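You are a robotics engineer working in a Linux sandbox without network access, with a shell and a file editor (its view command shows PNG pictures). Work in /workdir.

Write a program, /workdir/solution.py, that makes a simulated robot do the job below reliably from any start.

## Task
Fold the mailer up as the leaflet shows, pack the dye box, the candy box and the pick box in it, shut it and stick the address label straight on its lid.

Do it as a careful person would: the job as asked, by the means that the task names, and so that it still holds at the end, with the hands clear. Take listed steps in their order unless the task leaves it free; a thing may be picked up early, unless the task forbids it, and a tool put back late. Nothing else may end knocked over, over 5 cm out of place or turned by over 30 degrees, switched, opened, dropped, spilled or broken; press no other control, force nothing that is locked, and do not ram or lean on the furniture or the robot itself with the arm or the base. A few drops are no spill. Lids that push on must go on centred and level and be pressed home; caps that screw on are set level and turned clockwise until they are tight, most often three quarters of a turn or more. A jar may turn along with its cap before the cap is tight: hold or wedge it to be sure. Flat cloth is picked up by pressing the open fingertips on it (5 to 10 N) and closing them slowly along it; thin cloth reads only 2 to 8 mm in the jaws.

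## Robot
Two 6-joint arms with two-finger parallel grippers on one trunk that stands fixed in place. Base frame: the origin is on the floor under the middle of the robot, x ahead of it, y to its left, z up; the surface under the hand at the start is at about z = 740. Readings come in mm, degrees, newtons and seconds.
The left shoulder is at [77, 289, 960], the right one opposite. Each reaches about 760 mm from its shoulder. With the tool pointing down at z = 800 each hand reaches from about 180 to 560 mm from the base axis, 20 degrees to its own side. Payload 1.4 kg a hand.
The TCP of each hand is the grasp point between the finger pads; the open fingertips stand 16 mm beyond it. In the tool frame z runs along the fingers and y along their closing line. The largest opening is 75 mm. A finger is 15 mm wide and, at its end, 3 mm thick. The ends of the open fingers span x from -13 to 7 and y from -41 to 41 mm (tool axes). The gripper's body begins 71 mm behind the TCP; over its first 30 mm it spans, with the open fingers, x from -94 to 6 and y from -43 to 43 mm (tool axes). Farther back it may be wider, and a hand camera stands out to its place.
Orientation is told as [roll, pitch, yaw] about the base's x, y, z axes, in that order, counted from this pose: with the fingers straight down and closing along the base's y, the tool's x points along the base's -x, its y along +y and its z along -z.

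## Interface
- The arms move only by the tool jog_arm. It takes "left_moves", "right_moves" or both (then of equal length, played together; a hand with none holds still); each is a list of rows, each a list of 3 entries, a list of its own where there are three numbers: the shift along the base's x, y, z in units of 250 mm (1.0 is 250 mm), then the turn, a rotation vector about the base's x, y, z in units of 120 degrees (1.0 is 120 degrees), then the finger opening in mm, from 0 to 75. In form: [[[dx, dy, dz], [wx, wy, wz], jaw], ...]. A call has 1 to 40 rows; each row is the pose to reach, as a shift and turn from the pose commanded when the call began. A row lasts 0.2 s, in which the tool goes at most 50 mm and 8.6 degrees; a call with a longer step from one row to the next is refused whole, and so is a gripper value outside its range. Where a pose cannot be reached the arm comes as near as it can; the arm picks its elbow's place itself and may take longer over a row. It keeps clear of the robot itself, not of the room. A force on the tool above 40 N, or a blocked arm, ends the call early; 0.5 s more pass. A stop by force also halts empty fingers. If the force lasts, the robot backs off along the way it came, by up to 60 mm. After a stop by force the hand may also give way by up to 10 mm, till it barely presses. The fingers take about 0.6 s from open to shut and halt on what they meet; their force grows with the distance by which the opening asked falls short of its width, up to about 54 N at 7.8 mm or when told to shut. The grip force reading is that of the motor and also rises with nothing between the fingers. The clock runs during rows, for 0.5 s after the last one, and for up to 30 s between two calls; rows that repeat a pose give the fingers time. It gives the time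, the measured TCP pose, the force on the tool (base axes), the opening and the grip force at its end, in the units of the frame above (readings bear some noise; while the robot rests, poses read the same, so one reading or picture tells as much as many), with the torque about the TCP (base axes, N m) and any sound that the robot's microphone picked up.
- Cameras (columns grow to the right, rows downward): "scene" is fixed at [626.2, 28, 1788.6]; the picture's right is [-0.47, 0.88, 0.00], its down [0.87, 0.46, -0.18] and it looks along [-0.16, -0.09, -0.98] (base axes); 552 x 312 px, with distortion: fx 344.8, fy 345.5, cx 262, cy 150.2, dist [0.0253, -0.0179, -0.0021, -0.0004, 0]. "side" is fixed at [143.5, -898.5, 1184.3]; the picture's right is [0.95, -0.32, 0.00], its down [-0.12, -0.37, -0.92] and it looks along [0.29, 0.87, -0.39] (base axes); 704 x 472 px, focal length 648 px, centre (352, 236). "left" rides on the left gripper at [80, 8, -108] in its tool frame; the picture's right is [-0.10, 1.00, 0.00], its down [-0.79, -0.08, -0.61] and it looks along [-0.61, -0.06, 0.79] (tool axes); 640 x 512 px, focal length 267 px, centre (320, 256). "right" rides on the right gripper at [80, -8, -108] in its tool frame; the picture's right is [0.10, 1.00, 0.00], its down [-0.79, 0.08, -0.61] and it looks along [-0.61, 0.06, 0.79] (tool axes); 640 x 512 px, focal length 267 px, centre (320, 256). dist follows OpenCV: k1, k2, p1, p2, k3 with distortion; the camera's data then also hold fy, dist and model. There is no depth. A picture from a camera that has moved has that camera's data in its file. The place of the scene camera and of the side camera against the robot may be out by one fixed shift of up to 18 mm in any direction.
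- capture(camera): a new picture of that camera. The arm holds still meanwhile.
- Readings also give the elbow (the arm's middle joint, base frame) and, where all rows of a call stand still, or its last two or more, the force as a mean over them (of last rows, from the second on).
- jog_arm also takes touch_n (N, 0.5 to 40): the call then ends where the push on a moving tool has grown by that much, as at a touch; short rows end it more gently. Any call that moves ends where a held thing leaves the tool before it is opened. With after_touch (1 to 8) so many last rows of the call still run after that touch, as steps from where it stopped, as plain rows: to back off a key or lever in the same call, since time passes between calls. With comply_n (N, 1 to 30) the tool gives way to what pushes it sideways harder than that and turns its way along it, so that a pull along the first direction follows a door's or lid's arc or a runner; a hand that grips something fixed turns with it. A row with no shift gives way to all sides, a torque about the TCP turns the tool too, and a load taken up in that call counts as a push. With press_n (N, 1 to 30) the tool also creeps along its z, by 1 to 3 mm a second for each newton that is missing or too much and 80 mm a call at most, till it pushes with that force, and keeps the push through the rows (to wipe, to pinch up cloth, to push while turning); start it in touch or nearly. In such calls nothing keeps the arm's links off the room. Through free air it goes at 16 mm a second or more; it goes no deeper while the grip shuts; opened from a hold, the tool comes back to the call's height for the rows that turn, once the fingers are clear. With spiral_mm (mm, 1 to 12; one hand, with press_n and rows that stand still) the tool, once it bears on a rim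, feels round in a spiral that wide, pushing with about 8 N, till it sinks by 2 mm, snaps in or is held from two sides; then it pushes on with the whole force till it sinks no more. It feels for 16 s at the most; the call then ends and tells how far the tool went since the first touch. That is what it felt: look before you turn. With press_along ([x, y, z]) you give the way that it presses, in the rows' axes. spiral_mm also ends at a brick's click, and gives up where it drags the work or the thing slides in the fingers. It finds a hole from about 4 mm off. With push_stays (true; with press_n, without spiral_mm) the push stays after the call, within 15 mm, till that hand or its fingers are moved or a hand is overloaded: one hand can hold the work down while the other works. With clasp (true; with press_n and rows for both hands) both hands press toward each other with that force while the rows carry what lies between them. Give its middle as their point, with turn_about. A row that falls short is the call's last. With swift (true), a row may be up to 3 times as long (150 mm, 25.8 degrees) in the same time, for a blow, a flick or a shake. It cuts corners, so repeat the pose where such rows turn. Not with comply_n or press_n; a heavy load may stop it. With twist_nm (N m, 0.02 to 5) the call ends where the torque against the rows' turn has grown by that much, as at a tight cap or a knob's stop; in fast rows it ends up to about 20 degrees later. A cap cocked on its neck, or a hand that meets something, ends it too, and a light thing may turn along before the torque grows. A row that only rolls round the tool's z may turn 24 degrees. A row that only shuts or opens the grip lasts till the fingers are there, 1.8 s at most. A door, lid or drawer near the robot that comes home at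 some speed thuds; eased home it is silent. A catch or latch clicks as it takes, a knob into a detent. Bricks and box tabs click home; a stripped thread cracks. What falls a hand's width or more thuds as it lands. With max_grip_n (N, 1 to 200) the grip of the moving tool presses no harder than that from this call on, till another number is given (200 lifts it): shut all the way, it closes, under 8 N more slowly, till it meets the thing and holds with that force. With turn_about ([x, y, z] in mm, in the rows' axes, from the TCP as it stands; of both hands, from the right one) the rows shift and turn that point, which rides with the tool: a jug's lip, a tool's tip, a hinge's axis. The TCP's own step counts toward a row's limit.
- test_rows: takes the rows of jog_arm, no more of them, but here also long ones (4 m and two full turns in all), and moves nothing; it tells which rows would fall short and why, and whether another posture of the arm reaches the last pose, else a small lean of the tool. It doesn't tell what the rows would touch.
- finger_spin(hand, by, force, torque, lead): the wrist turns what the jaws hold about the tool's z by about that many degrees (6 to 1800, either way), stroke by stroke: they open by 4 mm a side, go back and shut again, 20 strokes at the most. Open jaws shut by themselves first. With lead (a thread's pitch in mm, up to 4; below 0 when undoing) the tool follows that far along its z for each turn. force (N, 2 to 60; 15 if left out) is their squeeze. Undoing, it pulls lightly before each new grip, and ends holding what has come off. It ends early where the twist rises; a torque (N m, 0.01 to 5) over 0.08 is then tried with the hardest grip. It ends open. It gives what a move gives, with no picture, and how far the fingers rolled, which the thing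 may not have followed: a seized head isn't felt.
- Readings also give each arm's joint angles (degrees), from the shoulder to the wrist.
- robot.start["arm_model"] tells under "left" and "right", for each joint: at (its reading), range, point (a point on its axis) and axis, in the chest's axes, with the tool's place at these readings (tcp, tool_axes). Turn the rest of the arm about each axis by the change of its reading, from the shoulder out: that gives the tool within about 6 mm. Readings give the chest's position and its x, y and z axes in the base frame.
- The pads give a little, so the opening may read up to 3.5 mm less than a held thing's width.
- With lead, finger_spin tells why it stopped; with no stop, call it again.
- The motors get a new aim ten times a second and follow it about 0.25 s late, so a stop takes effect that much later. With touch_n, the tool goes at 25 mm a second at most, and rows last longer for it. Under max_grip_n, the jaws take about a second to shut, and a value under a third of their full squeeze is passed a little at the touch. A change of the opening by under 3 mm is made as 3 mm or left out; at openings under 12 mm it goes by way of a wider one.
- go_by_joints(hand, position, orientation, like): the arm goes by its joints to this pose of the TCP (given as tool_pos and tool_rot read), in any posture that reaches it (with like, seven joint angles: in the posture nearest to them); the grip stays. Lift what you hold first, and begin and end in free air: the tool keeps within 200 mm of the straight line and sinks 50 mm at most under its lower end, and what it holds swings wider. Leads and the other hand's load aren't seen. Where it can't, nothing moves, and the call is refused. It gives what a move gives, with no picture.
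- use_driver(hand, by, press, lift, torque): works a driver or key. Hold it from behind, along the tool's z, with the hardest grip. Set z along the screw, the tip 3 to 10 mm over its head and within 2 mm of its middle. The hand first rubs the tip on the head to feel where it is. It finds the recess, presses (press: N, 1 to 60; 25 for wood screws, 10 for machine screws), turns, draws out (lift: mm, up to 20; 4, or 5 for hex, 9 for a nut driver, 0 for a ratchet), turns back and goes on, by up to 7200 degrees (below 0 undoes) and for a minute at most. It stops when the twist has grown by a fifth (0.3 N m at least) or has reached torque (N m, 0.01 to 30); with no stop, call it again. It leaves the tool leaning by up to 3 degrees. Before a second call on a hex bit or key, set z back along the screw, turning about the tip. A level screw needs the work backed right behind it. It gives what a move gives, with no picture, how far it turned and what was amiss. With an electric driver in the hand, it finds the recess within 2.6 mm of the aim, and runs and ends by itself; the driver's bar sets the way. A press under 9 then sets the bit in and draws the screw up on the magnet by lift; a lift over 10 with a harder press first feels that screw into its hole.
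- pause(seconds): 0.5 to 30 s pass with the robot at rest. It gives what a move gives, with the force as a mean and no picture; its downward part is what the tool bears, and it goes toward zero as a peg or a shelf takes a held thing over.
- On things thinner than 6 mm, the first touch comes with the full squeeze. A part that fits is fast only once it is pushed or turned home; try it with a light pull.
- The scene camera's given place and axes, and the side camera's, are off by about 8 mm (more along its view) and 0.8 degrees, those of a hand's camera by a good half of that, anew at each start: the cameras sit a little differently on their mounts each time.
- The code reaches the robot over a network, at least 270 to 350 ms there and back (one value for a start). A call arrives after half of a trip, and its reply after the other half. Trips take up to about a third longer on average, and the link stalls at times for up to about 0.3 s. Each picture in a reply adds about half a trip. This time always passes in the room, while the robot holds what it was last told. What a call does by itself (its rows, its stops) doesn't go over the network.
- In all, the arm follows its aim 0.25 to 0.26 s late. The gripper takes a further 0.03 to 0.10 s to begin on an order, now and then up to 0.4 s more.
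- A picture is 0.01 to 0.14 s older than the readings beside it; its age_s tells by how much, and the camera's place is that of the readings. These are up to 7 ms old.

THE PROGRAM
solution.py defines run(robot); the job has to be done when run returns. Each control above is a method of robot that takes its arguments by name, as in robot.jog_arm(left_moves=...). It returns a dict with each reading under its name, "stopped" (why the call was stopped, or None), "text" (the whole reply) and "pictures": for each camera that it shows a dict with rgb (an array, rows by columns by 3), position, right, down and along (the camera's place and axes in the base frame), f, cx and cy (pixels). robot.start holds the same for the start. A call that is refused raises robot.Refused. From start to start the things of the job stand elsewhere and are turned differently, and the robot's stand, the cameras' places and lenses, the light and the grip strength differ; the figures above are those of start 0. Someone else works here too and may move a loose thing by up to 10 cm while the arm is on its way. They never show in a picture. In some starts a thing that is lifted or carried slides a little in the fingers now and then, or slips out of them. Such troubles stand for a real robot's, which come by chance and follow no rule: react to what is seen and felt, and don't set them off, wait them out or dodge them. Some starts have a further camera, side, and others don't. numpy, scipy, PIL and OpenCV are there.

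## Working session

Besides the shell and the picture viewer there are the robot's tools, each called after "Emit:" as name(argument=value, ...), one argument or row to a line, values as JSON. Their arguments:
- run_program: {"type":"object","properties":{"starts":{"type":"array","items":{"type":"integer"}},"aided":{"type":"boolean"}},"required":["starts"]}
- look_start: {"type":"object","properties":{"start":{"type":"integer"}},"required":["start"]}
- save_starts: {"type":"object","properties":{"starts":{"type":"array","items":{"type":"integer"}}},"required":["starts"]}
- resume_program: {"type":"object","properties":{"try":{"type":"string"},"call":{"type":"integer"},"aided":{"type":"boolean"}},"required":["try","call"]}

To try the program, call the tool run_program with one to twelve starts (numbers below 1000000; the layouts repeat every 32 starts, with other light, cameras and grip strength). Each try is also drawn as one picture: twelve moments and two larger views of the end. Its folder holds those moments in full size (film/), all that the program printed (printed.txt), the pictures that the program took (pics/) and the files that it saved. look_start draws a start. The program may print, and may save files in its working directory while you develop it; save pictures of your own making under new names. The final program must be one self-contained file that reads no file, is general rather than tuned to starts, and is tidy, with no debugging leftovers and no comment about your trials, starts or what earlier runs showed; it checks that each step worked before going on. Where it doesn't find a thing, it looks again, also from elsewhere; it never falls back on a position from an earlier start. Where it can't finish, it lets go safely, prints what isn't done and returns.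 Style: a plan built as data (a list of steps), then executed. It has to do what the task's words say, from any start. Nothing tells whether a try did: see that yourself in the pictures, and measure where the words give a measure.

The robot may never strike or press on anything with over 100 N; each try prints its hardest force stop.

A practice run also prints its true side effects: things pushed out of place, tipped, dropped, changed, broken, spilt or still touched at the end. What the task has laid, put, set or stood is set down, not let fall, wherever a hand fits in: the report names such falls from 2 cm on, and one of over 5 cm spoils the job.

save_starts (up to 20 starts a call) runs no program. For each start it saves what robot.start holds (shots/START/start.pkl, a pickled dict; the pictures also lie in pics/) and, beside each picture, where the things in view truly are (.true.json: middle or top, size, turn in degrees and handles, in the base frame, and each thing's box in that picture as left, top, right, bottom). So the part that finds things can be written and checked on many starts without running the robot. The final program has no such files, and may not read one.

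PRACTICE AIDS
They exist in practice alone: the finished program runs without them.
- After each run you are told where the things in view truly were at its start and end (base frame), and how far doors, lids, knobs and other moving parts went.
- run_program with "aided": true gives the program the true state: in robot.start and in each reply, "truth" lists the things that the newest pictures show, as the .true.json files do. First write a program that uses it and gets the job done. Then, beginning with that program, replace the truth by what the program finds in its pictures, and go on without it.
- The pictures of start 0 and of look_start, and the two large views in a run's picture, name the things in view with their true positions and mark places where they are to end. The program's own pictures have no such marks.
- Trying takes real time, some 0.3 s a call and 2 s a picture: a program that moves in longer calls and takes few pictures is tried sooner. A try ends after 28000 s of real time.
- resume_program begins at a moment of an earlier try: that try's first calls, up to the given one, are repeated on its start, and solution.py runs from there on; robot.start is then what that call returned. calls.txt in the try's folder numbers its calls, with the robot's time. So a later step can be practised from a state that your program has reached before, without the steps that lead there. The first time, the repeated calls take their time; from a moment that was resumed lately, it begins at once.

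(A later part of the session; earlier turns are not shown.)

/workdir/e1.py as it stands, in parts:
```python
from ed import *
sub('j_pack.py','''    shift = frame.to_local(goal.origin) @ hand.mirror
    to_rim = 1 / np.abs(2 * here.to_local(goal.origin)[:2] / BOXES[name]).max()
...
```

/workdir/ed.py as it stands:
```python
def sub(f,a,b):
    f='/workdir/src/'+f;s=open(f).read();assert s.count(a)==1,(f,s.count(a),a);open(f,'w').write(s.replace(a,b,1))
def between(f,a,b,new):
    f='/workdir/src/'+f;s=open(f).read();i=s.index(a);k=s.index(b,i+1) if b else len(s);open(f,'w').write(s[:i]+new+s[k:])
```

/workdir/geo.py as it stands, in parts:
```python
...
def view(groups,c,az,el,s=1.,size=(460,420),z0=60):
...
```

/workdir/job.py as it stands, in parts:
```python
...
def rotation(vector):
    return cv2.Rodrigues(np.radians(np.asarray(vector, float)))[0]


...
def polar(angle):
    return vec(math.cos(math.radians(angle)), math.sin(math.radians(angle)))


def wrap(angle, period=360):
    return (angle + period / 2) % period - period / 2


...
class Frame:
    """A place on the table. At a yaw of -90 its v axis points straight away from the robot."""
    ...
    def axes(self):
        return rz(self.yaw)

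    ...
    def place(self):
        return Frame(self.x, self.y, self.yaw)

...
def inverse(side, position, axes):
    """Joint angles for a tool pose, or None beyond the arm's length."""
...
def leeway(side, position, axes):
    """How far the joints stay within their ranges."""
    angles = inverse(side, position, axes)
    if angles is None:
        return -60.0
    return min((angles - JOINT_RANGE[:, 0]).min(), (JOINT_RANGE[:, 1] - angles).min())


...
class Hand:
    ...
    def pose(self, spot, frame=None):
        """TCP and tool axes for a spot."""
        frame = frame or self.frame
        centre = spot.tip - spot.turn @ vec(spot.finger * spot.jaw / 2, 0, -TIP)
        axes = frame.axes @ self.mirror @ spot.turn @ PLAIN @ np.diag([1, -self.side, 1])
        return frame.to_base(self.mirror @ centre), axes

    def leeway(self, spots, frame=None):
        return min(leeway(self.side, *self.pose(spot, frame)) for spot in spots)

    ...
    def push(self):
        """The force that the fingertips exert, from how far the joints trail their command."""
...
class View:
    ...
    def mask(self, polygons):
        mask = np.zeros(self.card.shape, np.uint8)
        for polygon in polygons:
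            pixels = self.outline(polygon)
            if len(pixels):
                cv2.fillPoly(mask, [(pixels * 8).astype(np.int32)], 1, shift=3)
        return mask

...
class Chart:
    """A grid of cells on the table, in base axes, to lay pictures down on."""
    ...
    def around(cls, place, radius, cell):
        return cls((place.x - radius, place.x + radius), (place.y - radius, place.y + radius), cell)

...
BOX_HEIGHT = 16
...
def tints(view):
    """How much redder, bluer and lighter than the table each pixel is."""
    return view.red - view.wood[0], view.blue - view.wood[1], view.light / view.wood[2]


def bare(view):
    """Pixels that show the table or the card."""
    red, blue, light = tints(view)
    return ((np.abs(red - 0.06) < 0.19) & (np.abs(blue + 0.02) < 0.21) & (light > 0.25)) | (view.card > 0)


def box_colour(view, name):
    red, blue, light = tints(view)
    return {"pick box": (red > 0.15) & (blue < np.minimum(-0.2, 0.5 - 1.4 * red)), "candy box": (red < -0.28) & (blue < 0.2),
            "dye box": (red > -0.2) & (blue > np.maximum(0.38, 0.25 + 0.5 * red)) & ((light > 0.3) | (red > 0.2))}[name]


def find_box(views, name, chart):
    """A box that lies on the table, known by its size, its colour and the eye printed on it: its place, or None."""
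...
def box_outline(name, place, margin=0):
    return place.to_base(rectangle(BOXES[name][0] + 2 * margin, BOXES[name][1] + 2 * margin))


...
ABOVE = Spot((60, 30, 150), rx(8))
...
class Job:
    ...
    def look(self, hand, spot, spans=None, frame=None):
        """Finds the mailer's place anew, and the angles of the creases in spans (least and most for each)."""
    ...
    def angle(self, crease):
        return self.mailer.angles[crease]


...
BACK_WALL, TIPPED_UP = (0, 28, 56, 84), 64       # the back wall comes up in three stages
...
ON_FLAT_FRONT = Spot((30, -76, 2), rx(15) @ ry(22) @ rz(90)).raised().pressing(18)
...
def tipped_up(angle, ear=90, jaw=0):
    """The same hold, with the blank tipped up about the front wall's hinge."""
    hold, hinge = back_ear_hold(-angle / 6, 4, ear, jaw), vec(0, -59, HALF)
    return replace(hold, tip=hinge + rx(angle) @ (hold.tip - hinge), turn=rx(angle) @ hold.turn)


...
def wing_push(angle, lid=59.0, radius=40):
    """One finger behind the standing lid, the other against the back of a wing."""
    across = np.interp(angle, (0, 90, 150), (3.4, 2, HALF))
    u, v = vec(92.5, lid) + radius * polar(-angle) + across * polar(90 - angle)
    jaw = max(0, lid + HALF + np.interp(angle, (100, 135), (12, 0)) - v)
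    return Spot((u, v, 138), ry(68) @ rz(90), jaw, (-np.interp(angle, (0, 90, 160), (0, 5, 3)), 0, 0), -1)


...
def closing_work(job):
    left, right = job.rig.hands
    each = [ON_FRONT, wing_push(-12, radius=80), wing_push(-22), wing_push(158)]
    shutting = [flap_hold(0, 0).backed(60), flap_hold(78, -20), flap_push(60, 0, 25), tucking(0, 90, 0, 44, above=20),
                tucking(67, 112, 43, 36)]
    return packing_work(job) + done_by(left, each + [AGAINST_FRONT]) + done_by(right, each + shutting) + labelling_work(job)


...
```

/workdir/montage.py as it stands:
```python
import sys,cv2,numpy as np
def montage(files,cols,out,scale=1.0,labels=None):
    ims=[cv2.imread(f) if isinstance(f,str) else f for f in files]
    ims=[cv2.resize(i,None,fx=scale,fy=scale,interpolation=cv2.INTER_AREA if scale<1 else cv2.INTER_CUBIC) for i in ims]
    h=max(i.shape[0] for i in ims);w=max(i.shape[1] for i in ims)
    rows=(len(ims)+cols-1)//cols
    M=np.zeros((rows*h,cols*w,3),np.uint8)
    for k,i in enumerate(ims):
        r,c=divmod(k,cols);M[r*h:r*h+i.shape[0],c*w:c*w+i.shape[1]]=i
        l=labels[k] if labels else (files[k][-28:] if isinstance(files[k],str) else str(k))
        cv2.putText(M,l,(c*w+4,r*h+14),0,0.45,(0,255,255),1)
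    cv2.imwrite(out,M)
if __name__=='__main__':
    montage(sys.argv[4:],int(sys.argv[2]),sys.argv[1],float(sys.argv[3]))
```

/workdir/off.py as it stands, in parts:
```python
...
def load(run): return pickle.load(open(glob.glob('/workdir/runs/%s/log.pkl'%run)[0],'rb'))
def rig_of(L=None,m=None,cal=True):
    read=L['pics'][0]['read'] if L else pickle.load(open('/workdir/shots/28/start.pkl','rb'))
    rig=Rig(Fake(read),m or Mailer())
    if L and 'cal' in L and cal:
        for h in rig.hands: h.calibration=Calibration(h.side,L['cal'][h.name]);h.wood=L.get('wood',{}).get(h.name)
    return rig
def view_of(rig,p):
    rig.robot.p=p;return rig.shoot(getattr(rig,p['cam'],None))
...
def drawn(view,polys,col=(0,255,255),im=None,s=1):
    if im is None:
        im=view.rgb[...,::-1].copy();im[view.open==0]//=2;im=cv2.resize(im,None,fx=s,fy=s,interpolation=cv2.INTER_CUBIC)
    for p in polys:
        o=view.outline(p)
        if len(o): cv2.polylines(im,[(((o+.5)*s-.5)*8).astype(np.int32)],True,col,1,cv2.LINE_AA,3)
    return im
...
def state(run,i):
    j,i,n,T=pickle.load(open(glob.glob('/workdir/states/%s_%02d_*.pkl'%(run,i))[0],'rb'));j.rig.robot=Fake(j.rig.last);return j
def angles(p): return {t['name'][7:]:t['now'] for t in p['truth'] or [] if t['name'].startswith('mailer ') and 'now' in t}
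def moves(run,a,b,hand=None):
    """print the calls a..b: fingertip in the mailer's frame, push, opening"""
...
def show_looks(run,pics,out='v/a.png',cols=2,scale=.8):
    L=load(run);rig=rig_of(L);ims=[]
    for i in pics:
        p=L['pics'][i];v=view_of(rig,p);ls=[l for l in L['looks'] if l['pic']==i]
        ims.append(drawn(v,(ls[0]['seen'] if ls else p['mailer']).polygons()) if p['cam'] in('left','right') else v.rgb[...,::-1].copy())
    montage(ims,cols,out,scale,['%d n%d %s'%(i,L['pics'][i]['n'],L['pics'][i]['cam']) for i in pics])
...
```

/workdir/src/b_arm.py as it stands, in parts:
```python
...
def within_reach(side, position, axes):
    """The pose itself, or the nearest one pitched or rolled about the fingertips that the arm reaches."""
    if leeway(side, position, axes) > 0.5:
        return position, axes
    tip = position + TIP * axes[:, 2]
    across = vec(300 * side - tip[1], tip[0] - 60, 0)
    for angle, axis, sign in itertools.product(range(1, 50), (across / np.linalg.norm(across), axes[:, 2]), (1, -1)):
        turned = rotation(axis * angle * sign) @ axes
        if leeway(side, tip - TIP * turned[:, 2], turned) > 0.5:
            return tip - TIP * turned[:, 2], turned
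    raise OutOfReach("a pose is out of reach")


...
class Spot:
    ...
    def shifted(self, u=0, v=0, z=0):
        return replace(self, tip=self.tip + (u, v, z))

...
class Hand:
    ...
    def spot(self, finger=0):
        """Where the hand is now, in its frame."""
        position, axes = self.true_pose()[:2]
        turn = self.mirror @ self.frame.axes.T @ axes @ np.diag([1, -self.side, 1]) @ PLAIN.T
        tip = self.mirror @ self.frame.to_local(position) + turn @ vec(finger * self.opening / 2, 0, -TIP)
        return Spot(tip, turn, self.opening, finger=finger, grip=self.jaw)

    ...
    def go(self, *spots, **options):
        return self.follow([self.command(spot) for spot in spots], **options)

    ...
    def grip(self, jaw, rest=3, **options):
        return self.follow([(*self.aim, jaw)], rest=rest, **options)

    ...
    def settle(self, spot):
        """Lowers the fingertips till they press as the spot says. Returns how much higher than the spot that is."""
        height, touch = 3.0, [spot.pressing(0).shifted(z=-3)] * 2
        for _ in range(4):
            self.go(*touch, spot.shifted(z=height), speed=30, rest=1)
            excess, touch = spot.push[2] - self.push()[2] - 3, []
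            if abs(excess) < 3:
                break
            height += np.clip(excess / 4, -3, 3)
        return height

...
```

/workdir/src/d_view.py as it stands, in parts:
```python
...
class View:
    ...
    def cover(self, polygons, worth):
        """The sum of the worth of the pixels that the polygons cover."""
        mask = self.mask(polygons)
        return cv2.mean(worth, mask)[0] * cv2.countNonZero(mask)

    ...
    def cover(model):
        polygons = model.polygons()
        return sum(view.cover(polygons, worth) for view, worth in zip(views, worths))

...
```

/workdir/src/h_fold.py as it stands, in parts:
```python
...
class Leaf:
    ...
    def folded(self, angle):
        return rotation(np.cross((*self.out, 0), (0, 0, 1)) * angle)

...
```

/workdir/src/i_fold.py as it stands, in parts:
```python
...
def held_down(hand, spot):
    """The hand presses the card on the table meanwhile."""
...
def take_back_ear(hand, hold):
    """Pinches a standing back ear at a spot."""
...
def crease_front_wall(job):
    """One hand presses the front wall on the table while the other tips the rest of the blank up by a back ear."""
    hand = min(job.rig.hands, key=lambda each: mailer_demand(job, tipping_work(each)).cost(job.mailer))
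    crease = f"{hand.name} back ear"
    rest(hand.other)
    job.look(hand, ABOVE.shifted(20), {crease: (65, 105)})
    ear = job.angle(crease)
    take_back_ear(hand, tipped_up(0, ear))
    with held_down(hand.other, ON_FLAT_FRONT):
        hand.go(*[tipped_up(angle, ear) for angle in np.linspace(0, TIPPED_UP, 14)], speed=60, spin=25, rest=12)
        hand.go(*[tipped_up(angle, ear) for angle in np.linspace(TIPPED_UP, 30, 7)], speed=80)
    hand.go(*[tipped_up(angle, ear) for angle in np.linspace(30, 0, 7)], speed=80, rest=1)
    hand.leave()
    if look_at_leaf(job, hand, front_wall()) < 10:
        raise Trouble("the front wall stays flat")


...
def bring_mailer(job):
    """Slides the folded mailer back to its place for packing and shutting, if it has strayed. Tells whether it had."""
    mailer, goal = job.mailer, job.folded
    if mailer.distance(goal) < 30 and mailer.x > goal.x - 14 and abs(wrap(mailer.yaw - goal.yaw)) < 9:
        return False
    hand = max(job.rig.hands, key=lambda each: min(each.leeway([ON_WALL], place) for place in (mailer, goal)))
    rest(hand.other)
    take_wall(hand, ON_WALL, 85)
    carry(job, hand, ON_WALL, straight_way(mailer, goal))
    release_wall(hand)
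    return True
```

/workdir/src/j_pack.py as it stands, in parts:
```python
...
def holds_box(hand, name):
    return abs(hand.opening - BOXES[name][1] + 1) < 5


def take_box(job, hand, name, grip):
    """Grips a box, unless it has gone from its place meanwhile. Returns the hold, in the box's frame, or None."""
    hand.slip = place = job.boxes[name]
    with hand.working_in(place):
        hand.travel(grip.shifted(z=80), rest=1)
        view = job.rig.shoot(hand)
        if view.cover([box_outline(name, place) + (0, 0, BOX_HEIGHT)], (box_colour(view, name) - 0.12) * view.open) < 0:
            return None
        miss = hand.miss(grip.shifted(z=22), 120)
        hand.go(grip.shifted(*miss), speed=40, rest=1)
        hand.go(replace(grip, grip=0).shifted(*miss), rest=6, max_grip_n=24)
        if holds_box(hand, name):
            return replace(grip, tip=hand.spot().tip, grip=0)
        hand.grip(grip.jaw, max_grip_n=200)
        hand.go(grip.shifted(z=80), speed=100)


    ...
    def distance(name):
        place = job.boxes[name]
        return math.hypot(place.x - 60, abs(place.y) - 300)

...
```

```bash
cd /workdir; cat > t.py <<'E'
from off import *
ims=[];names=[]
for run,ns in (('138_start97',(501,503,519,521)),('138_start122',(49,51))):
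    L=load(run);rig=rig_of(L)
    for i,p in enumerate(L['pics']):
        if p['n'] in ns:
            v=view_of(rig,p);t=[t for t in p['truth'] if t['name']=='pick box'];print(run,i,p['n'],t and (t[0]['centre'],t[0]['yaw'],t[0]['tilt']))
            ims.append(drawn(v,[box_outline('pick box',Frame(*t[0]['centre'][:2],t[0]['yaw']))+(0,0,16)] if t else []));names.append('%s n%d'%(run,p['n']))
            if t:
                pl=Frame(*t[0]['centre'][:2],t[0]['yaw']);m=v.mask([box_outline('pick box',pl)+(0,0,16)])*v.open>0
                r,b,l=tints(v);print('   share',box_colour(v,'pick box')[m].mean().round(2),np.percentile(r[m],[20,50,80]).round(2).tolist(),np.percentile(b[m],[20,50,80]).round(2).tolist(),np.percentile(l[m],[20,50,80]).round(2).tolist(),find_box([v],'pick box',Chart.around(pl,130,2.5)))
montage(ims,3,'v/a.png',.8,names)
E
python3 t.py | cut -c1-250
```

```text
138_start97 84 501 ([309.0, -342.0, 748.0], 108.0, 0)
   share 0.29 [-0.01, 0.17, 0.39] [-0.36, 0.04, 0.3] [0.59, 0.78, 1.03] Frame(x=np.float64(299.0), y=np.float64(-342.0), yaw=np.int64(288))
138_start97 85 503 ([309.0, -342.0, 748.0], 108.0, 0)
   share 0.67 [0.04, 0.48, 0.53] [-2.05, -1.1, 0.02] [0.33, 0.46, 0.57] Frame(x=np.float64(299.0), y=np.float64(-342.0), yaw=np.int64(288))
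138_start97 90 519 ([244.0, -410.0, 748.0], 105.0, 0)
   share 0.28 [0.01, 0.17, 0.4] [-0.4, 0.04, 0.29] [0.55, 0.7, 0.95] Frame(x=np.float64(234.0), y=np.float64(-410.0), yaw=np.int64(286))
138_start97 91 521 ([244.0, -410.0, 748.0], 105.0, 0)
   share 0.01 [-0.17, -0.01, 0.07] [0.15, 0.34, 0.45] [0.69, 1.08, 1.48] None
138_start122 21 49 ([283.0, -394.0, 748.0], 111.0, 0)
   share 0.39 [0.05, 0.28, 0.43] [-0.63, -0.05, 0.29] [0.58, 0.73, 1.0] Frame(x=np.float64(280.5), y=np.float64(-391.5), yaw=np.int64(288))
138_start122 22 51 ([283.0, -394.0, 748.0], 111.0, 0)
   share 0.76 [0.19, 0.42, 0.48] [-1.33, -0.66, -0.07] [0.52, 0.7, 0.82] Frame(x=np.float64(280.5), y=np.float64(-394.0), yaw=np.int64(288))
```

View /workdir/v/a.png

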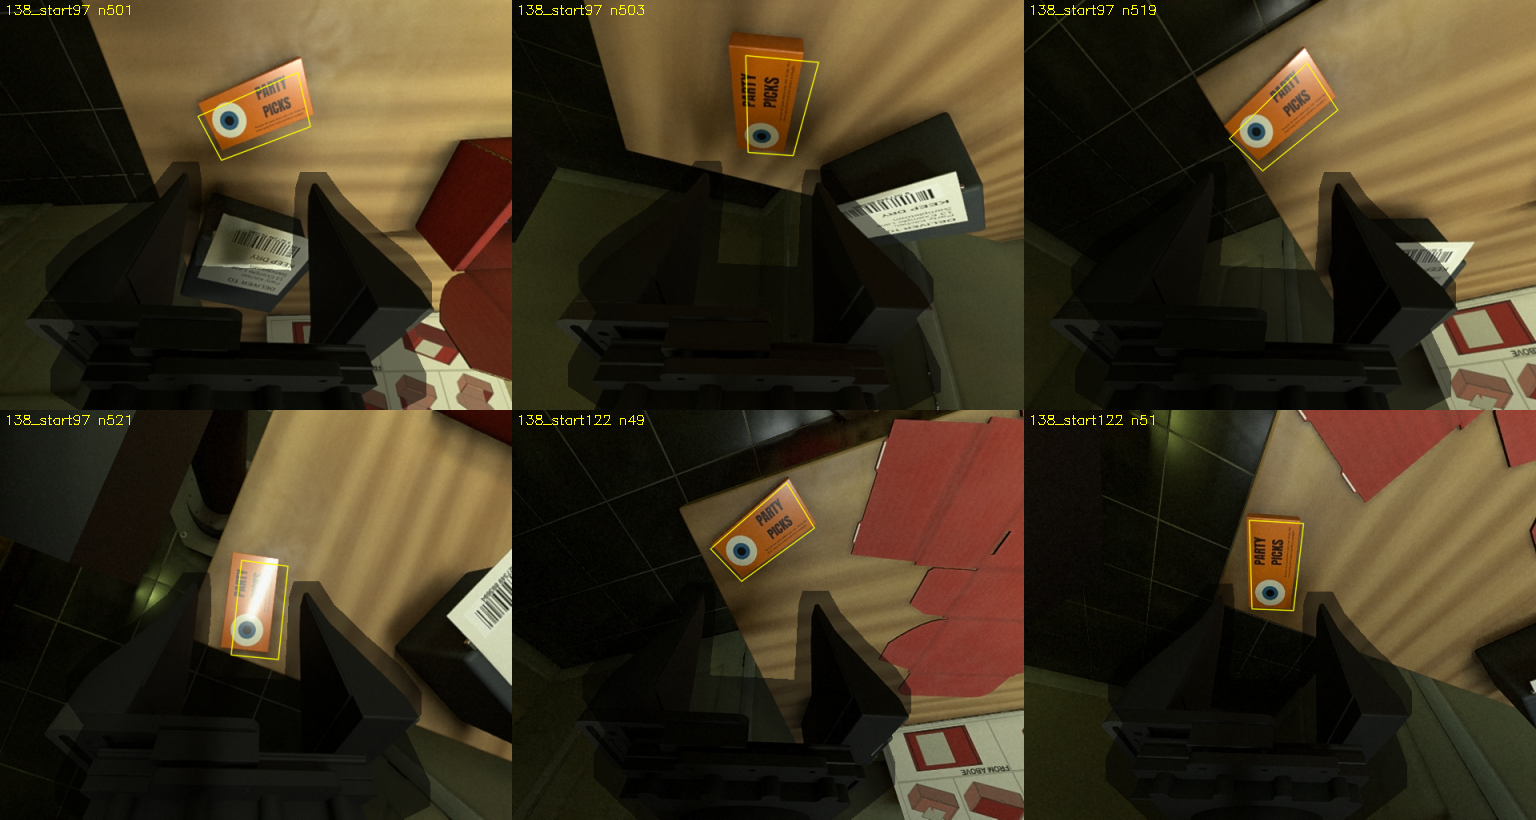

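```bash
cd /workdir; cat > t.py <<'E'
from off import *
L=load('138_start122')
print([(p['n'],t['centre'],t['yaw']) for p in L['pics'][21:27] for t in p['truth'] if t['name']=='pick box'])
j=state('138_start119',19);h=j.rig.right;print(j.mailer.place(),j.folded.place(),j.angle('lid'),j.angle('back wall'),j.angle('right lid wing'))
for pl in (j.mailer,j.folded):
    print([round(h.leeway([wing_push(a,59,r)],pl)) for a,r in ((-12,85),(-12,70),(-12,55),(-22,40),(0,40),(45,40),(90,40),(160,40),(60,70))],inverse(-1,*h.pose(wing_push(-12,59,85),pl)))
L=load('138_start119');print([(l['spans'],l['seen'].place(),[round(l['seen'].angles[k]) for k in l['spans']]) for l in L['looks'][-4:-2]])
# settle data
import collections
D=collections.defaultdict(list)
for run in glob.glob('runs/138_start*'):
    L=load(run[5:]);rig=rig_of(L);ms=L['moves']
    for k,m in enumerate(ms[:-1]):
        if any(w.startswith('settle') for w in m['where']) and not any(w.startswith('settle') for w in ms[k+1]['where']):
            rig.last=m['read'];h=max(rig.hands,key=lambda h:np.abs(ms[k+1]['aim'][h.name][0]-m['aim'][h.name][0]).sum());h.aim=ms[k+1]['aim'][h.name]
            key=[w.split(':')[0] for w in m['where'] if w.split(':')[0] not in('go','follow','send','call','settle','held_down','perform')][-1]
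            D[key].append((int(-h.push()[2]),int(m['read'][h.name+'_contact_force'][2])))
for k,v in D.items(): print(k,sorted(v)[::max(1,len(v)//24)])
E
python3 t.py | cut -c1-420; grep -n "ON_FLAT_FRONT =\|ON_BASE =\|ON_SIDE =\|TIPPED_UP =" src/*.py; grep -n -A8 "def tipped_up" src/h_fold.py
```

```text
[(49, [283.0, -394.0, 748.0], 111.0), (51, [283.0, -394.0, 748.0], 111.0), (56, [338.0, -405.0, 748.0], 109.0), (67, [344.0, -397.0, 748.0], 109.0), (69, [344.0, -397.0, 748.0], 109.0), (71, [344.0, -397.0, 748.0], 109.0)]
Frame(x=np.float64(416.28382862703285), y=np.float64(-107.31309487993049), yaw=np.float64(-94.77307585183092)) Frame(x=np.float64(425.0), y=np.float64(-105.0), yaw=np.float64(-102.0)) 0.0 90 0.0
[-6, -2, 2, 7, 5, 8, 18, 20, 5] [ -18.9   52.2   68.    91.    26.  -124. ]
[6, 11, 16, 20, 20, 20, 20, 22, 20] [ -20.7   41.8   85.5   73.3   23.6 -112.3]
[({'lid': (-15, 25), 'right lid wing': (-15, 110)}, Frame(x=np.float64(417.8330893858233), y=np.float64(-107.68702756554282), yaw=np.float64(-95.05072140488441)), [1, 1]), ({'lid': (-15, 25)}, Frame(x=np.float64(416.73195467479866), y=np.float64(-111.3954020651303), yaw=np.float64(-95.37181852603939)), [1])]
stroke [(14, 14), (15, 16), (15, 19), (16, 22), (17, 23), (17, 24), (17, 28), (18, 19), (18, 21), (18, 22), (18, 22), (18, 23), (18, 23), (18, 24), (18, 24), (18, 24), (18, 25), (18, 25), (18, 26), (18, 26), (18, 27), (18, 27), (19, 19), (19, 20), (19, 22), (19, 24), (19, 25), (19, 26), (19, 28), (20, 21)]
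fold_back_ear [(12, 11), (12, 11), (12, 12), (12, 12), (12, 12), (12, 13), (12, 13), (12, 13), (12, 13), (12, 13), (12, 13), (12, 13), (12, 14), (12, 14), (12, 14), (12, 14), (12, 14), (12, 15), (12, 15), (12, 15), (13, 12), (13, 12), (13, 13), (13, 14)]
crease_front_wall [(18, 21), (18, 24), (18, 24), (18, 27), (18, 29), (19, 25), (19, 27), (19, 28), (19, 35), (21, 21), (21, 28), (21, 30), (22, 27)]
fold_front_wall [(10, 9), (10, 9), (10, 9), (10, 10), (10, 11), (10, 11), (10, 11), (10, 12), (10, 14), (11, 11), (11, 12)]
fold_front_ear [(10, 8), (10, 9), (10, 9), (10, 10), (10, 10), (10, 10), (10, 11), (10, 11), (10, 11), (10, 11), (10, 12), (10, 12), (11, 8), (11, 9), (11, 9), (11, 10), (11, 10), (11, 10), (11, 11), (11, 13), (11, 13), (11, 14)]
stick_label [(9, 10), (9, 11), (9, 11), (9, 12), (9, 12), (10, 8)]
drag_box [(5, 8), (6, 9), (8, 5), (8, 5)]
src/h_fold.py:50:BACK_WALL, TIPPED_UP = (0, 28, 56, 84), 64       # the back wall comes up in three stages
src/h_fold.py:51:ON_BASE = Spot((70, 0, 2), ry(12), 20).pressing(12)
src/h_fold.py:52:ON_SIDE = Spot((150, 10, 2), ry(10), 20).pressing(10)
src/h_fold.py:53:ON_FLAT_FRONT = Spot((30, -76, 2), rx(15) @ ry(22) @ rz(90)).raised().pressing(18)
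77:def tipped_up(angle, ear=90, jaw=0):
78-    """The same hold, with the blank tipped up about the front wall's hinge."""
79-    hold, hinge = back_ear_hold(-angle / 6, 4, ear, jaw), vec(0, -59, HALF)
80-    return replace(hold, tip=hinge + rx(angle) @ (hold.tip - hinge), turn=rx(angle) @ hold.turn)
81-
82-
83-def at_side(u, z, lean, jaw, back, push=(0, 0, 0)):
84-    """The inner fingertip at a side wall; the farther the hand leans back, the farther it reaches along the wall."""
85-    return Spot((u, np.interp(back, (27, 50), (-20, 30)), z), rx(back) @ ry(lean), jaw, push, -1)
```

```bash
cd /workdir; python3 - <<'E'
from ed import *
sub('j_pack.py','''        if view.cover([box_outline(name, place) + (0, 0, BOX_HEIGHT)], (box_colour(view, name) - 0.12) * view.open) < 0:
            return None
        miss = hand.miss(grip.shifted(z=22), 120)
        hand.go(grip.shifted(*miss), speed=40, rest=1)
        hand.go(replace(grip, grip=0).shifted(*miss), rest=6, max_grip_n=24)
        if holds_box(hand, name):
            return replace(grip, tip=hand.spot().tip, grip=0)
        hand.grip(grip.jaw, max_grip_n=200)
''','''        top = [box_outline(name, place) + (0, 0, BOX_HEIGHT)]
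        if max(view.cover(top, (sign - least) * view.open) for sign, least in ((box_colour(view, name), 0.12), (~bare(view), 0.45))) < 0:
            return None
        lowered = grip.shifted(*hand.miss(grip.shifted(z=22), 120))
        hand.go(lowered.shifted(z=4), speed=40, rest=1)
        if hand.force < 18:
            hand.go(lowered, speed=40, rest=1)
            hand.go(replace(lowered, grip=0), rest=6, max_grip_n=24)
            if holds_box(hand, name):
                return replace(grip, tip=hand.spot().tip, grip=0)
            hand.grip(grip.jaw, max_grip_n=200)
''')
sub('b_arm.py','''            excess, touch = spot.push[2] - self.push()[2] - 3, []''','''            excess, touch = spot.push[2] + max(-self.push()[2], self.force - 9) - 3, []''')
sub('i_fold.py','''    job.look(hand, ABOVE.shifted(20), {crease: (65, 105)})
    ear = job.angle(crease)
    take_back_ear(hand, tipped_up(0, ear))
    with held_down(hand.other, ON_FLAT_FRONT):
        hand.go(*[tipped_up(angle, ear) for angle in np.linspace(0, TIPPED_UP, 14)], speed=60, spin=25, rest=12)
        hand.go(*[tipped_up(angle, ear) for angle in np.linspace(TIPPED_UP, 30, 7)], speed=80)
''','''    job.look(hand, ABOVE.shifted(20), {crease: (65, 105)})
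    ear = job.angle(crease)
    take_back_ear(hand, tipped_up(0, ear))
    with held_down(hand.other, ON_FLAT_FRONT):
        try:
            hand.go(*[tipped_up(angle, ear) for angle in np.linspace(0, TIPPED_UP, 14)], speed=60, spin=25, rest=12)
        except Trouble as trouble:
            print(f"While tipping the blank up: {trouble}")
        hand.go(*[tipped_up(angle, ear) for angle in np.linspace(TIPPED_UP, 30, 7)], speed=80)
''')
sub('b_arm.py','''    for angle, axis, sign in itertools.product(range(1, 50), (across / np.linalg.norm(across), axes[:, 2]), (1, -1)):
        turned = rotation(axis * angle * sign) @ axes
''','''    for angle, way in itertools.product(range(1, 50), (0, 180, 90, 270, 45, 135, 225, 315)):
        turned = rotation(angle * polar(way) @ (across / np.linalg.norm(across), axes[:, 2])) @ axes
''')
sub('i_fold.py','''    if mailer.distance(goal) < 30 and mailer.x > goal.x - 14 and abs(wrap(mailer.yaw - goal.yaw)) < 9:
        return False
''','''    now, best = (min(hand.leeway([spot], place) for hand, spot in closing_work(job)) for place in (mailer, goal))
    if mailer.distance(goal) < 30 and mailer.x > goal.x - 14 and abs(wrap(mailer.yaw - goal.yaw)) < 9 and now > min(-2, best - 9):
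        return False
''')
E
python3 build.py; cat > t.py <<'E'
from off import *
for s in (104,120,100):
    run='138_start%d'%s;L=load(run);n0=int(glob.glob('states/%s_22_*'%run)[0].split('_')[-2])
    print(s,' | '.join('%d n%d %.2f '%(l['pic'],L['pics'][l['pic']]['n'],l['share'])+' '.join('%s %.0f/%.0f'%(n[0],l['seen'].angles[n],angles(L['pics'][l['pic']]).get(n,np.nan)) for n in l['spans'])+' M%.0f,%.0f,%.0f'%(l['seen'].x,l['seen'].y,l['seen'].yaw) for l in L['looks'] if n0<L['pics'][l['pic']]['n']<n0+60))
for s in (107,114,118,122,103,117,119,104,120,100):
    j=state('138_start%d'%s,19);print(s,[round(min(h.leeway([sp],pl) for h,sp in closing_work(j))) for pl in (j.mailer,j.folded)],end='; ')
E
python3 t.py | cut -c1-700; sed -n 141,200p src/d_view.py
```

```text
104 105 n617 0.66 l 1/-1 M403,-87,-103 | 106 n620 0.78 l -2/nan t 90/83 M403,-88,-104 | 107 n639 0.47 l 34/20 M364,-303,-137 | 108 n641 0.46 l 35/20 M366,-302,-138 | 109 n644 0.75 l 20/nan t 73/73 M367,-306,-139 | 110 n662 0.59 l 49/48 M372,-302,-139 | 111 n664 0.64 l 49/48 M372,-302,-138 | 112 n667 0.82 l 50/nan t 64/nan M370,-302,-139
120 101 n696 0.71 l 1/-1 M400,-35,-90 | 102 n699 0.82 l -2/nan t 89/82 M400,-35,-91 | 103 n714 0.42 l 48/47 M380,-36,-92 | 104 n716 0.54 l 48/47 M379,-36,-92 | 105 n719 0.73 l 50/nan t 80/nan M379,-37,-92 | 106 n733 0.42 l 52/52 M355,-20,-102 | 107 n735 0.54 l 52/52 M354,-19,-102 | 108 n738 0.77 l 54/nan t 64/nan M355,-20,-102 | 109 n752 0.49 l 54/53 M333,-2,-109
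100 103 n593 0.70 l -1/-1 M411,-86,-103 | 104 n596 0.78 l -2/nan t 86/83 M411,-90,-103 | 105 n615 0.50 l 29/18 M373,-288,-134 | 106 n617 0.54 l 30/18 M371,-290,-133 | 107 n620 0.69 l 6/nan t 92/70 M371,-292,-134 | 108 n638 0.61 l 73/72 M375,-290,-135 | 109 n641 0.73 l 74/nan t 84/nan M370,-290,-135
107 [5, 6]; 114 [11, 9]; 118 [7, 7]; 122 [9, 8]; 103 [8, 8]; 117 [8, 8]; 119 [-5, 7]; 104 [7, 8]; 120 [8, 8]; 100 [8, 8]; 

def edge_support(view, mailer, names):
    """How well the picture bears out the outlines of these panels, also where card lies behind them."""
    panels, _, placed, out = mailer.rim(view.position, names)
    weights = np.where(np.char.endswith(panels, "wing"), 2.0, 5.0)      # edge on, a wing borrows the lid's outline
    seen = (mailer.first_hit(view.position, placed + out * 1.5) > 0.98) & ((placed - view.position) @ view.axes[:, 2] > 40)
    pixels = view.project(placed[seen])
    normals = view.project(placed[seen] + out[seen]) - pixels
    size = np.linalg.norm(normals, axis=1, keepdims=True)
    normals /= size
    across = sample(view.shade, pixels[:, None] + normals[:, None] * vec(-3, -1, 1, 3)[:, None])
    along = sample(view.shade, pixels[:, None] + normals[:, None, ::-1] * vec((2, -2), (-2, 2)))
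    step = np.abs(across[:, 2] - across[:, 1]) + np.abs(across[:, 3] - across[:, 0]) / 3 - np.abs(along[:, 0] - along[:, 1]) / 3
    step = np.maximum(step, 0) ** 2
    return float((step / (step + 0.05) - 0.35) @ (sample(view.open, pixels) * size[:, 0] * weights[seen]))


def scan_crease(views, mailer, name, low, high):
    """The angle of one crease that the pictures bear out best, with a slight lean to the one expected."""
    names, worths = with_children([name]), [view.card_worth() for view in views]

    def score(angle):
        model = mailer.changed(**{name: angle})
        polygons = model.polygons()
        support = sum(edge_support(view, model, names) + view.cover(polygons, worth) / 25 for view, worth in zip(views, worths))
        return support - 0.1 * abs(angle - mailer.angles[name])

    best = max(np.arange(low, high + 1, 2.5), key=score)
    return max(best + np.arange(-1.5, 1.6, 0.75), key=score)


def locate(views, mailer, spans, far=False):
    """Finds the mailer's place, and the creases in spans, near where they are expected.

    Returns the mailer as seen and the share of its expected outline that the pictures show.
    """
    worths = [view.card_worth() for view in views]
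    spread, still = (1, 1, 1, 0.15, 0.15, 0.15), [name for name in PANELS if name not in with_children(spans)]

    def cover(model):
        polygons = model.polygons()
        return sum(view.cover(polygons, worth) for view, worth in zip(views, worths))

    def covering(model):
        return model.changed(climb(lambda place: cover(model.changed(place)), (model.x, model.y, model.yaw), (8, 8, 4))[0])

    def fitted(model, spans):
        moved, model, _, _ = fit(views, model, spread, (10, 10, 4), names=still)
        for name, span in spans.items():
            model.angles[name] = scan_crease(moved, model, name, *span)
        _, model, _, (found, sought) = fit(views, model, spread, (5, 5, 2), tuple(spans), reaches=(4, 2.5))
        return model, found / max(sought, 40)

    if far:
        shifts = corners(range(-120, 121, 30), range(-120, 121, 30), range(-45, 46, 15))
        mailer = max((mailer.changed(shift + (mailer.x, mailer.y, mailer.yaw)) for shift in shifts), key=cover)
    results = [fitted(covering(mailer), spans)]
    if results[0][1] < 0.7:
        results += [fitted(mailer, spans), fitted(covering(results[0][0]), spans)]
        for name, (low, high) in list(spans.items())[:1]:
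```

```bash
cd /workdir; cat exp3.py; cat > t.py <<'E'
from off import *
moves('138_start120',700,734)
moves('138_start104',621,638)
E
python3 t.py | cut -c1-150; cat > t1.py <<'E'
from off import *
show_looks('138_start120',[103,105,106,108],cols=2,scale=.7)
E
python3 t1.py
```

```text
import dev,job
from dev import *
_tuck=job.tuck_in;FIRST=[True]
def tuck(j,hand):
    if START%4==0 and FIRST[0]:
        FIRST[0]=False;print('   (forced miss)')
        hand.go(*lid_lowering(34,52),speed=40,rest=1);hand.go(on_lid(50,-5,0,23,72),rest=3)
        hand.go(on_lid(68,-5,5,15),on_lid(80,-10,5,5),on_lid(90,-12,14,0),speed=30,rest=3);hand.nudge((0,0,60),speed=120)
        j.mailer.angles.update({"lid": 90, "tuck flap": 90})
    else: _tuck(j,hand)
job.tuck_in=tuck
def run(robot): dev.main(robot,override=False,attempts=2)
700 1511 travel:412  r tip [  2.7  50.1 240.7] jaw 55.5 push [ 4. -4. -1.] F [-4. -1. -2.]  
701 1512 take_lid:2338  r tip [ 10.5  40.  205.7] jaw 55.5 push [-2.  3. -4.] F [0. 1. 1.]  
702 1515 take_lid:2339  r tip [ 12.4  40.  166.5] jaw 42.6 push [-0.  1. -3.] F [1. 1. 2.]  
703 1519 travel:412  l tip [ 36.4 -87.8  58.9] jaw 0.0 push [-8.  7. -2.] F [ 0. -1.  2.]  
704 1521 shut_from_upright:2357  l tip [  3.6 -64.6  27.7] jaw 0.0 push [-4.  3. -4.] F [-2.  2.  2.]  
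705 1525 shut_from_upright:2358  r tip [ 10.9  -5.9 136.2] jaw 42.0 push [-0.  0. -3.] F [4. 2. 5.]  
706 1528 shut_from_upright:2360  l tip [160.  -77.4  85. ] jaw 0.0 push [ -7.   7. -13.] F [ 2. -1. -1.]  
707 1532 travel:412  l tip [374.8 -68.9 197.3] jaw 0.0 push [-1. -4.  6.] F [-3.  0. -1.]  
708 1534 shut_from_upright:2362  l tip [373.9 -74.1 198.2] jaw 0.0 push [-0. -1.  4.] F [-3. -0. -1.] r tip [ 11.9 -27.5 108.9] jaw 43.2 push [-1.  2.
709 1536 shut_from_upright:2362  r tip [ 10.2 -41.  113.2] jaw 72.3 push [-1.  2. -2.] F [2. 2. 2.]  
710 1540 shut_from_upright:2362  r tip [  9.3 -32.5  74.9] jaw 72.9 push [  1.  -9. -10.] F [-2. -1. 12.]  
711 1541 nudge:421  r tip [ 10.3 -52.5 125.1] jaw 71.7 push [ 1. -2.  1.] F [ 1.  1. -1.]  
712 1545 travel:412  r tip [305.5 -62.  201.3] jaw 71.7 push [ 0. -2. -3.] F [-5. -0. -1.]  
713 1548 travel:412  l tip [  64.8 -112.5  169.5] jaw 0.0 push [-1.  2. -2.] F [-1.  3. -1.] r tip [305.7 -63.6 201.7] jaw 71.7 push [ 0. -1. -4.] F [
715 1551 travel:412  l tip [  76.2 -144.6  214.8] jaw 0.0 push [ 0.  2. -2.] F [ 1. -2.  1.]  
717 1556 travel:412  l tip [371.  -56.  203.1] jaw 0.0 push [  0.  -3. -10.] F [-2.  0. -2.]  
718 1560 travel:412  l tip [371.4 -60.9 204. ] jaw 0.0 push [  1.   0. -12.] F [-3. -1. -0.] r tip [206.3  10.8 244.6] jaw 0.0 push [-1. -1.  0.] F [-
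720 1565 travel:412  r tip [ 19.   76.5 122.6] jaw 0.0 push [-12.   7.  -0.] F [-1. -1.  2.]  
721 1568 shut_from_ajar:2369  r tip [14.9 66.6 41.4] jaw 0.0 push [1. 1. 2.] F [ 4. -2. -3.]  
722 1572 travel:412  l tip [ 14.9 -82.  164.2] jaw 55.5 push [-1.  1.  3.] F [-1.  4. -0.]  
723 1573 take_lid:2338  l tip [ 16.8 -53.2 145.8] jaw 55.5 push [-4.  4. -1.] F [ 1. -1.  2.]  
724 1576 take_lid:2339  l tip [ 26.  -38.8 108.3] jaw 42.0 push [-10.  18. -10.] F [-7.  3.  6.] r tip [16.1 79.8 41.7] jaw 0.0 push [  7. -10.   1.] 
725 1579 tuck_in:2344  l tip [ 15.3 -27.6 104.2] jaw 45.0 push [-2.  3. -4.] F [ 0. -1.  2.] r tip [15.1 74.4 41.3] jaw 0.0 push [ 5. -5.  2.] F [ 3. 
726 1580 tuck_in:2345  l tip [ 16.3 -31.9  83.6] jaw 48.3 push [-1.  0.  1.] F [ 2. -3.  1.]  
727 1583 tuck_in:2346  l tip [ 10.3 -38.7  88.3] jaw 71.7 push [ 1. -4. -2.] F [-2.  2.  1.] r tip [14.8 71.8 42.5] jaw 0.0 push [ 3. -3.  2.] F [ 2. 
728 1586 tuck_in:2347  l tip [ 12.3 -43.5  72.6] jaw 71.7 push [  0.  -5. -11.] F [-0. -1. 16.]  
729 1587 nudge:421  l tip [ 13.5 -54.  121.5] jaw 71.7 push [ 3. -3.  4.] F [ 1. -2. -1.]  
730 1590 shut_from_ajar:2372  l tip [ 15.7 -56.3 122.4] jaw 71.7 push [ 1. -2.  2.] F [ 1. -1. -1.] r tip [ 14.4  80.6 121.5] jaw 0.0 push [ 5. -2.  2
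731 1592 travel:412  r tip [301.3 -32.8 201.5] jaw 0.0 push [ 2. -1. -6.] F [ 3. -1.  1.]  
732 1596 travel:412  l tip [  59.6 -109.8  169.4] jaw 0.0 push [ 0. -0.  1.] F [ 1. -0. -1.] r tip [306.  -35.  201.3] jaw 0.0 push [ 0. -1. -4.] F [3
734 1600 travel:412  l tip [  39.7 -145.7  211.5] jaw 0.0 push [ 3. -5.  7.] F [-0. -4.  1.]  
621 1314 travel:412  r tip [  8.8  48.2 238.3] jaw 55.0 push [ 2. -2. -1.] F [-6. -2. -2.]  
622 1315 take_lid:2338  r tip [ 14.4  41.4 199.9] jaw 55.0 push [-2.  3.  1.] F [5. 1. 0.]  
623 1318 take_lid:2339  r tip [ 12.7  41.3 168.3] jaw 43.2 push [-2.  1. -6.] F [0. 0. 3.]  
624 1322 travel:412  l tip [ 34.3 -88.4  59.7] jaw 0.0 push [-7.  6. -4.] F [-2.  2.  2.]  
625 1324 shut_from_upright:2357  l tip [  1.4 -65.8  28.2] jaw 0.0 push [-3.  3. -3.] F [-2.  3.  2.]  
626 1327 shut_from_upright:2358  r tip [ 11.2  -4.6 136. ] jaw 41.6 push [ 0. -1. -2.] F [3. 1. 5.]  
627 1330 shut_from_upright:2360  l tip [161.7 -77.4  82.6] jaw 0.0 push [ 2. -7.  4.] F [-1. -0. -2.]  
628 1334 travel:412  l tip [ 397.7 -167.7  198.6] jaw 0.0 push [-0. -3.  4.] F [-3. -0. -1.]  
629 1336 shut_from_upright:2362  l tip [ 396.4 -171.8  200. ] jaw 0.0 push [ 0. -1.  1.] F [-4. -0. -2.] r tip [ 12.5 -25.7 109.7] jaw 44.9 push [-1. 
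630 1338 shut_from_upright:2362  r tip [ 10.3 -38.1 113.8] jaw 72.0 push [-1.  1. -1.] F [2. 2. 1.]  
631 1342 shut_from_upright:2362  r tip [  8.3 -12.5  79.3] jaw 73.0 push [  2. -17.  -9.] F [ 3. -1. 18.]  
632 1343 nudge:421  r tip [ 12.3 -55.1 123.5] jaw 72.2 push [0. 0. 0.] F [ 1.  1. -4.]  stopped in row 3 (right hand): the held 
633 1346 travel:412  r tip [261.5  -8.3 198.2] jaw 71.9 push [ 0. -1.  5.] F [-3. -1. -1.]  
634 1347 anchor:505  r tip [261.2  -9.9 198.5] jaw 71.9 push [ 0.  1. -1.] F [-1.  0. -0.]  
635 1348 travel:415   
636 1351 travel:412  l tip [  61.6 -112.4  168.2] jaw 0.0 push [0. 1. 1.] F [-2.  3. -0.]  
637 1352 anchor:505   
638 1354 travel:415  l tip [  59.2 -111.5  170.4] jaw 0.0 push [-0.  1. -2.] F [0. 1. 0.]  
```

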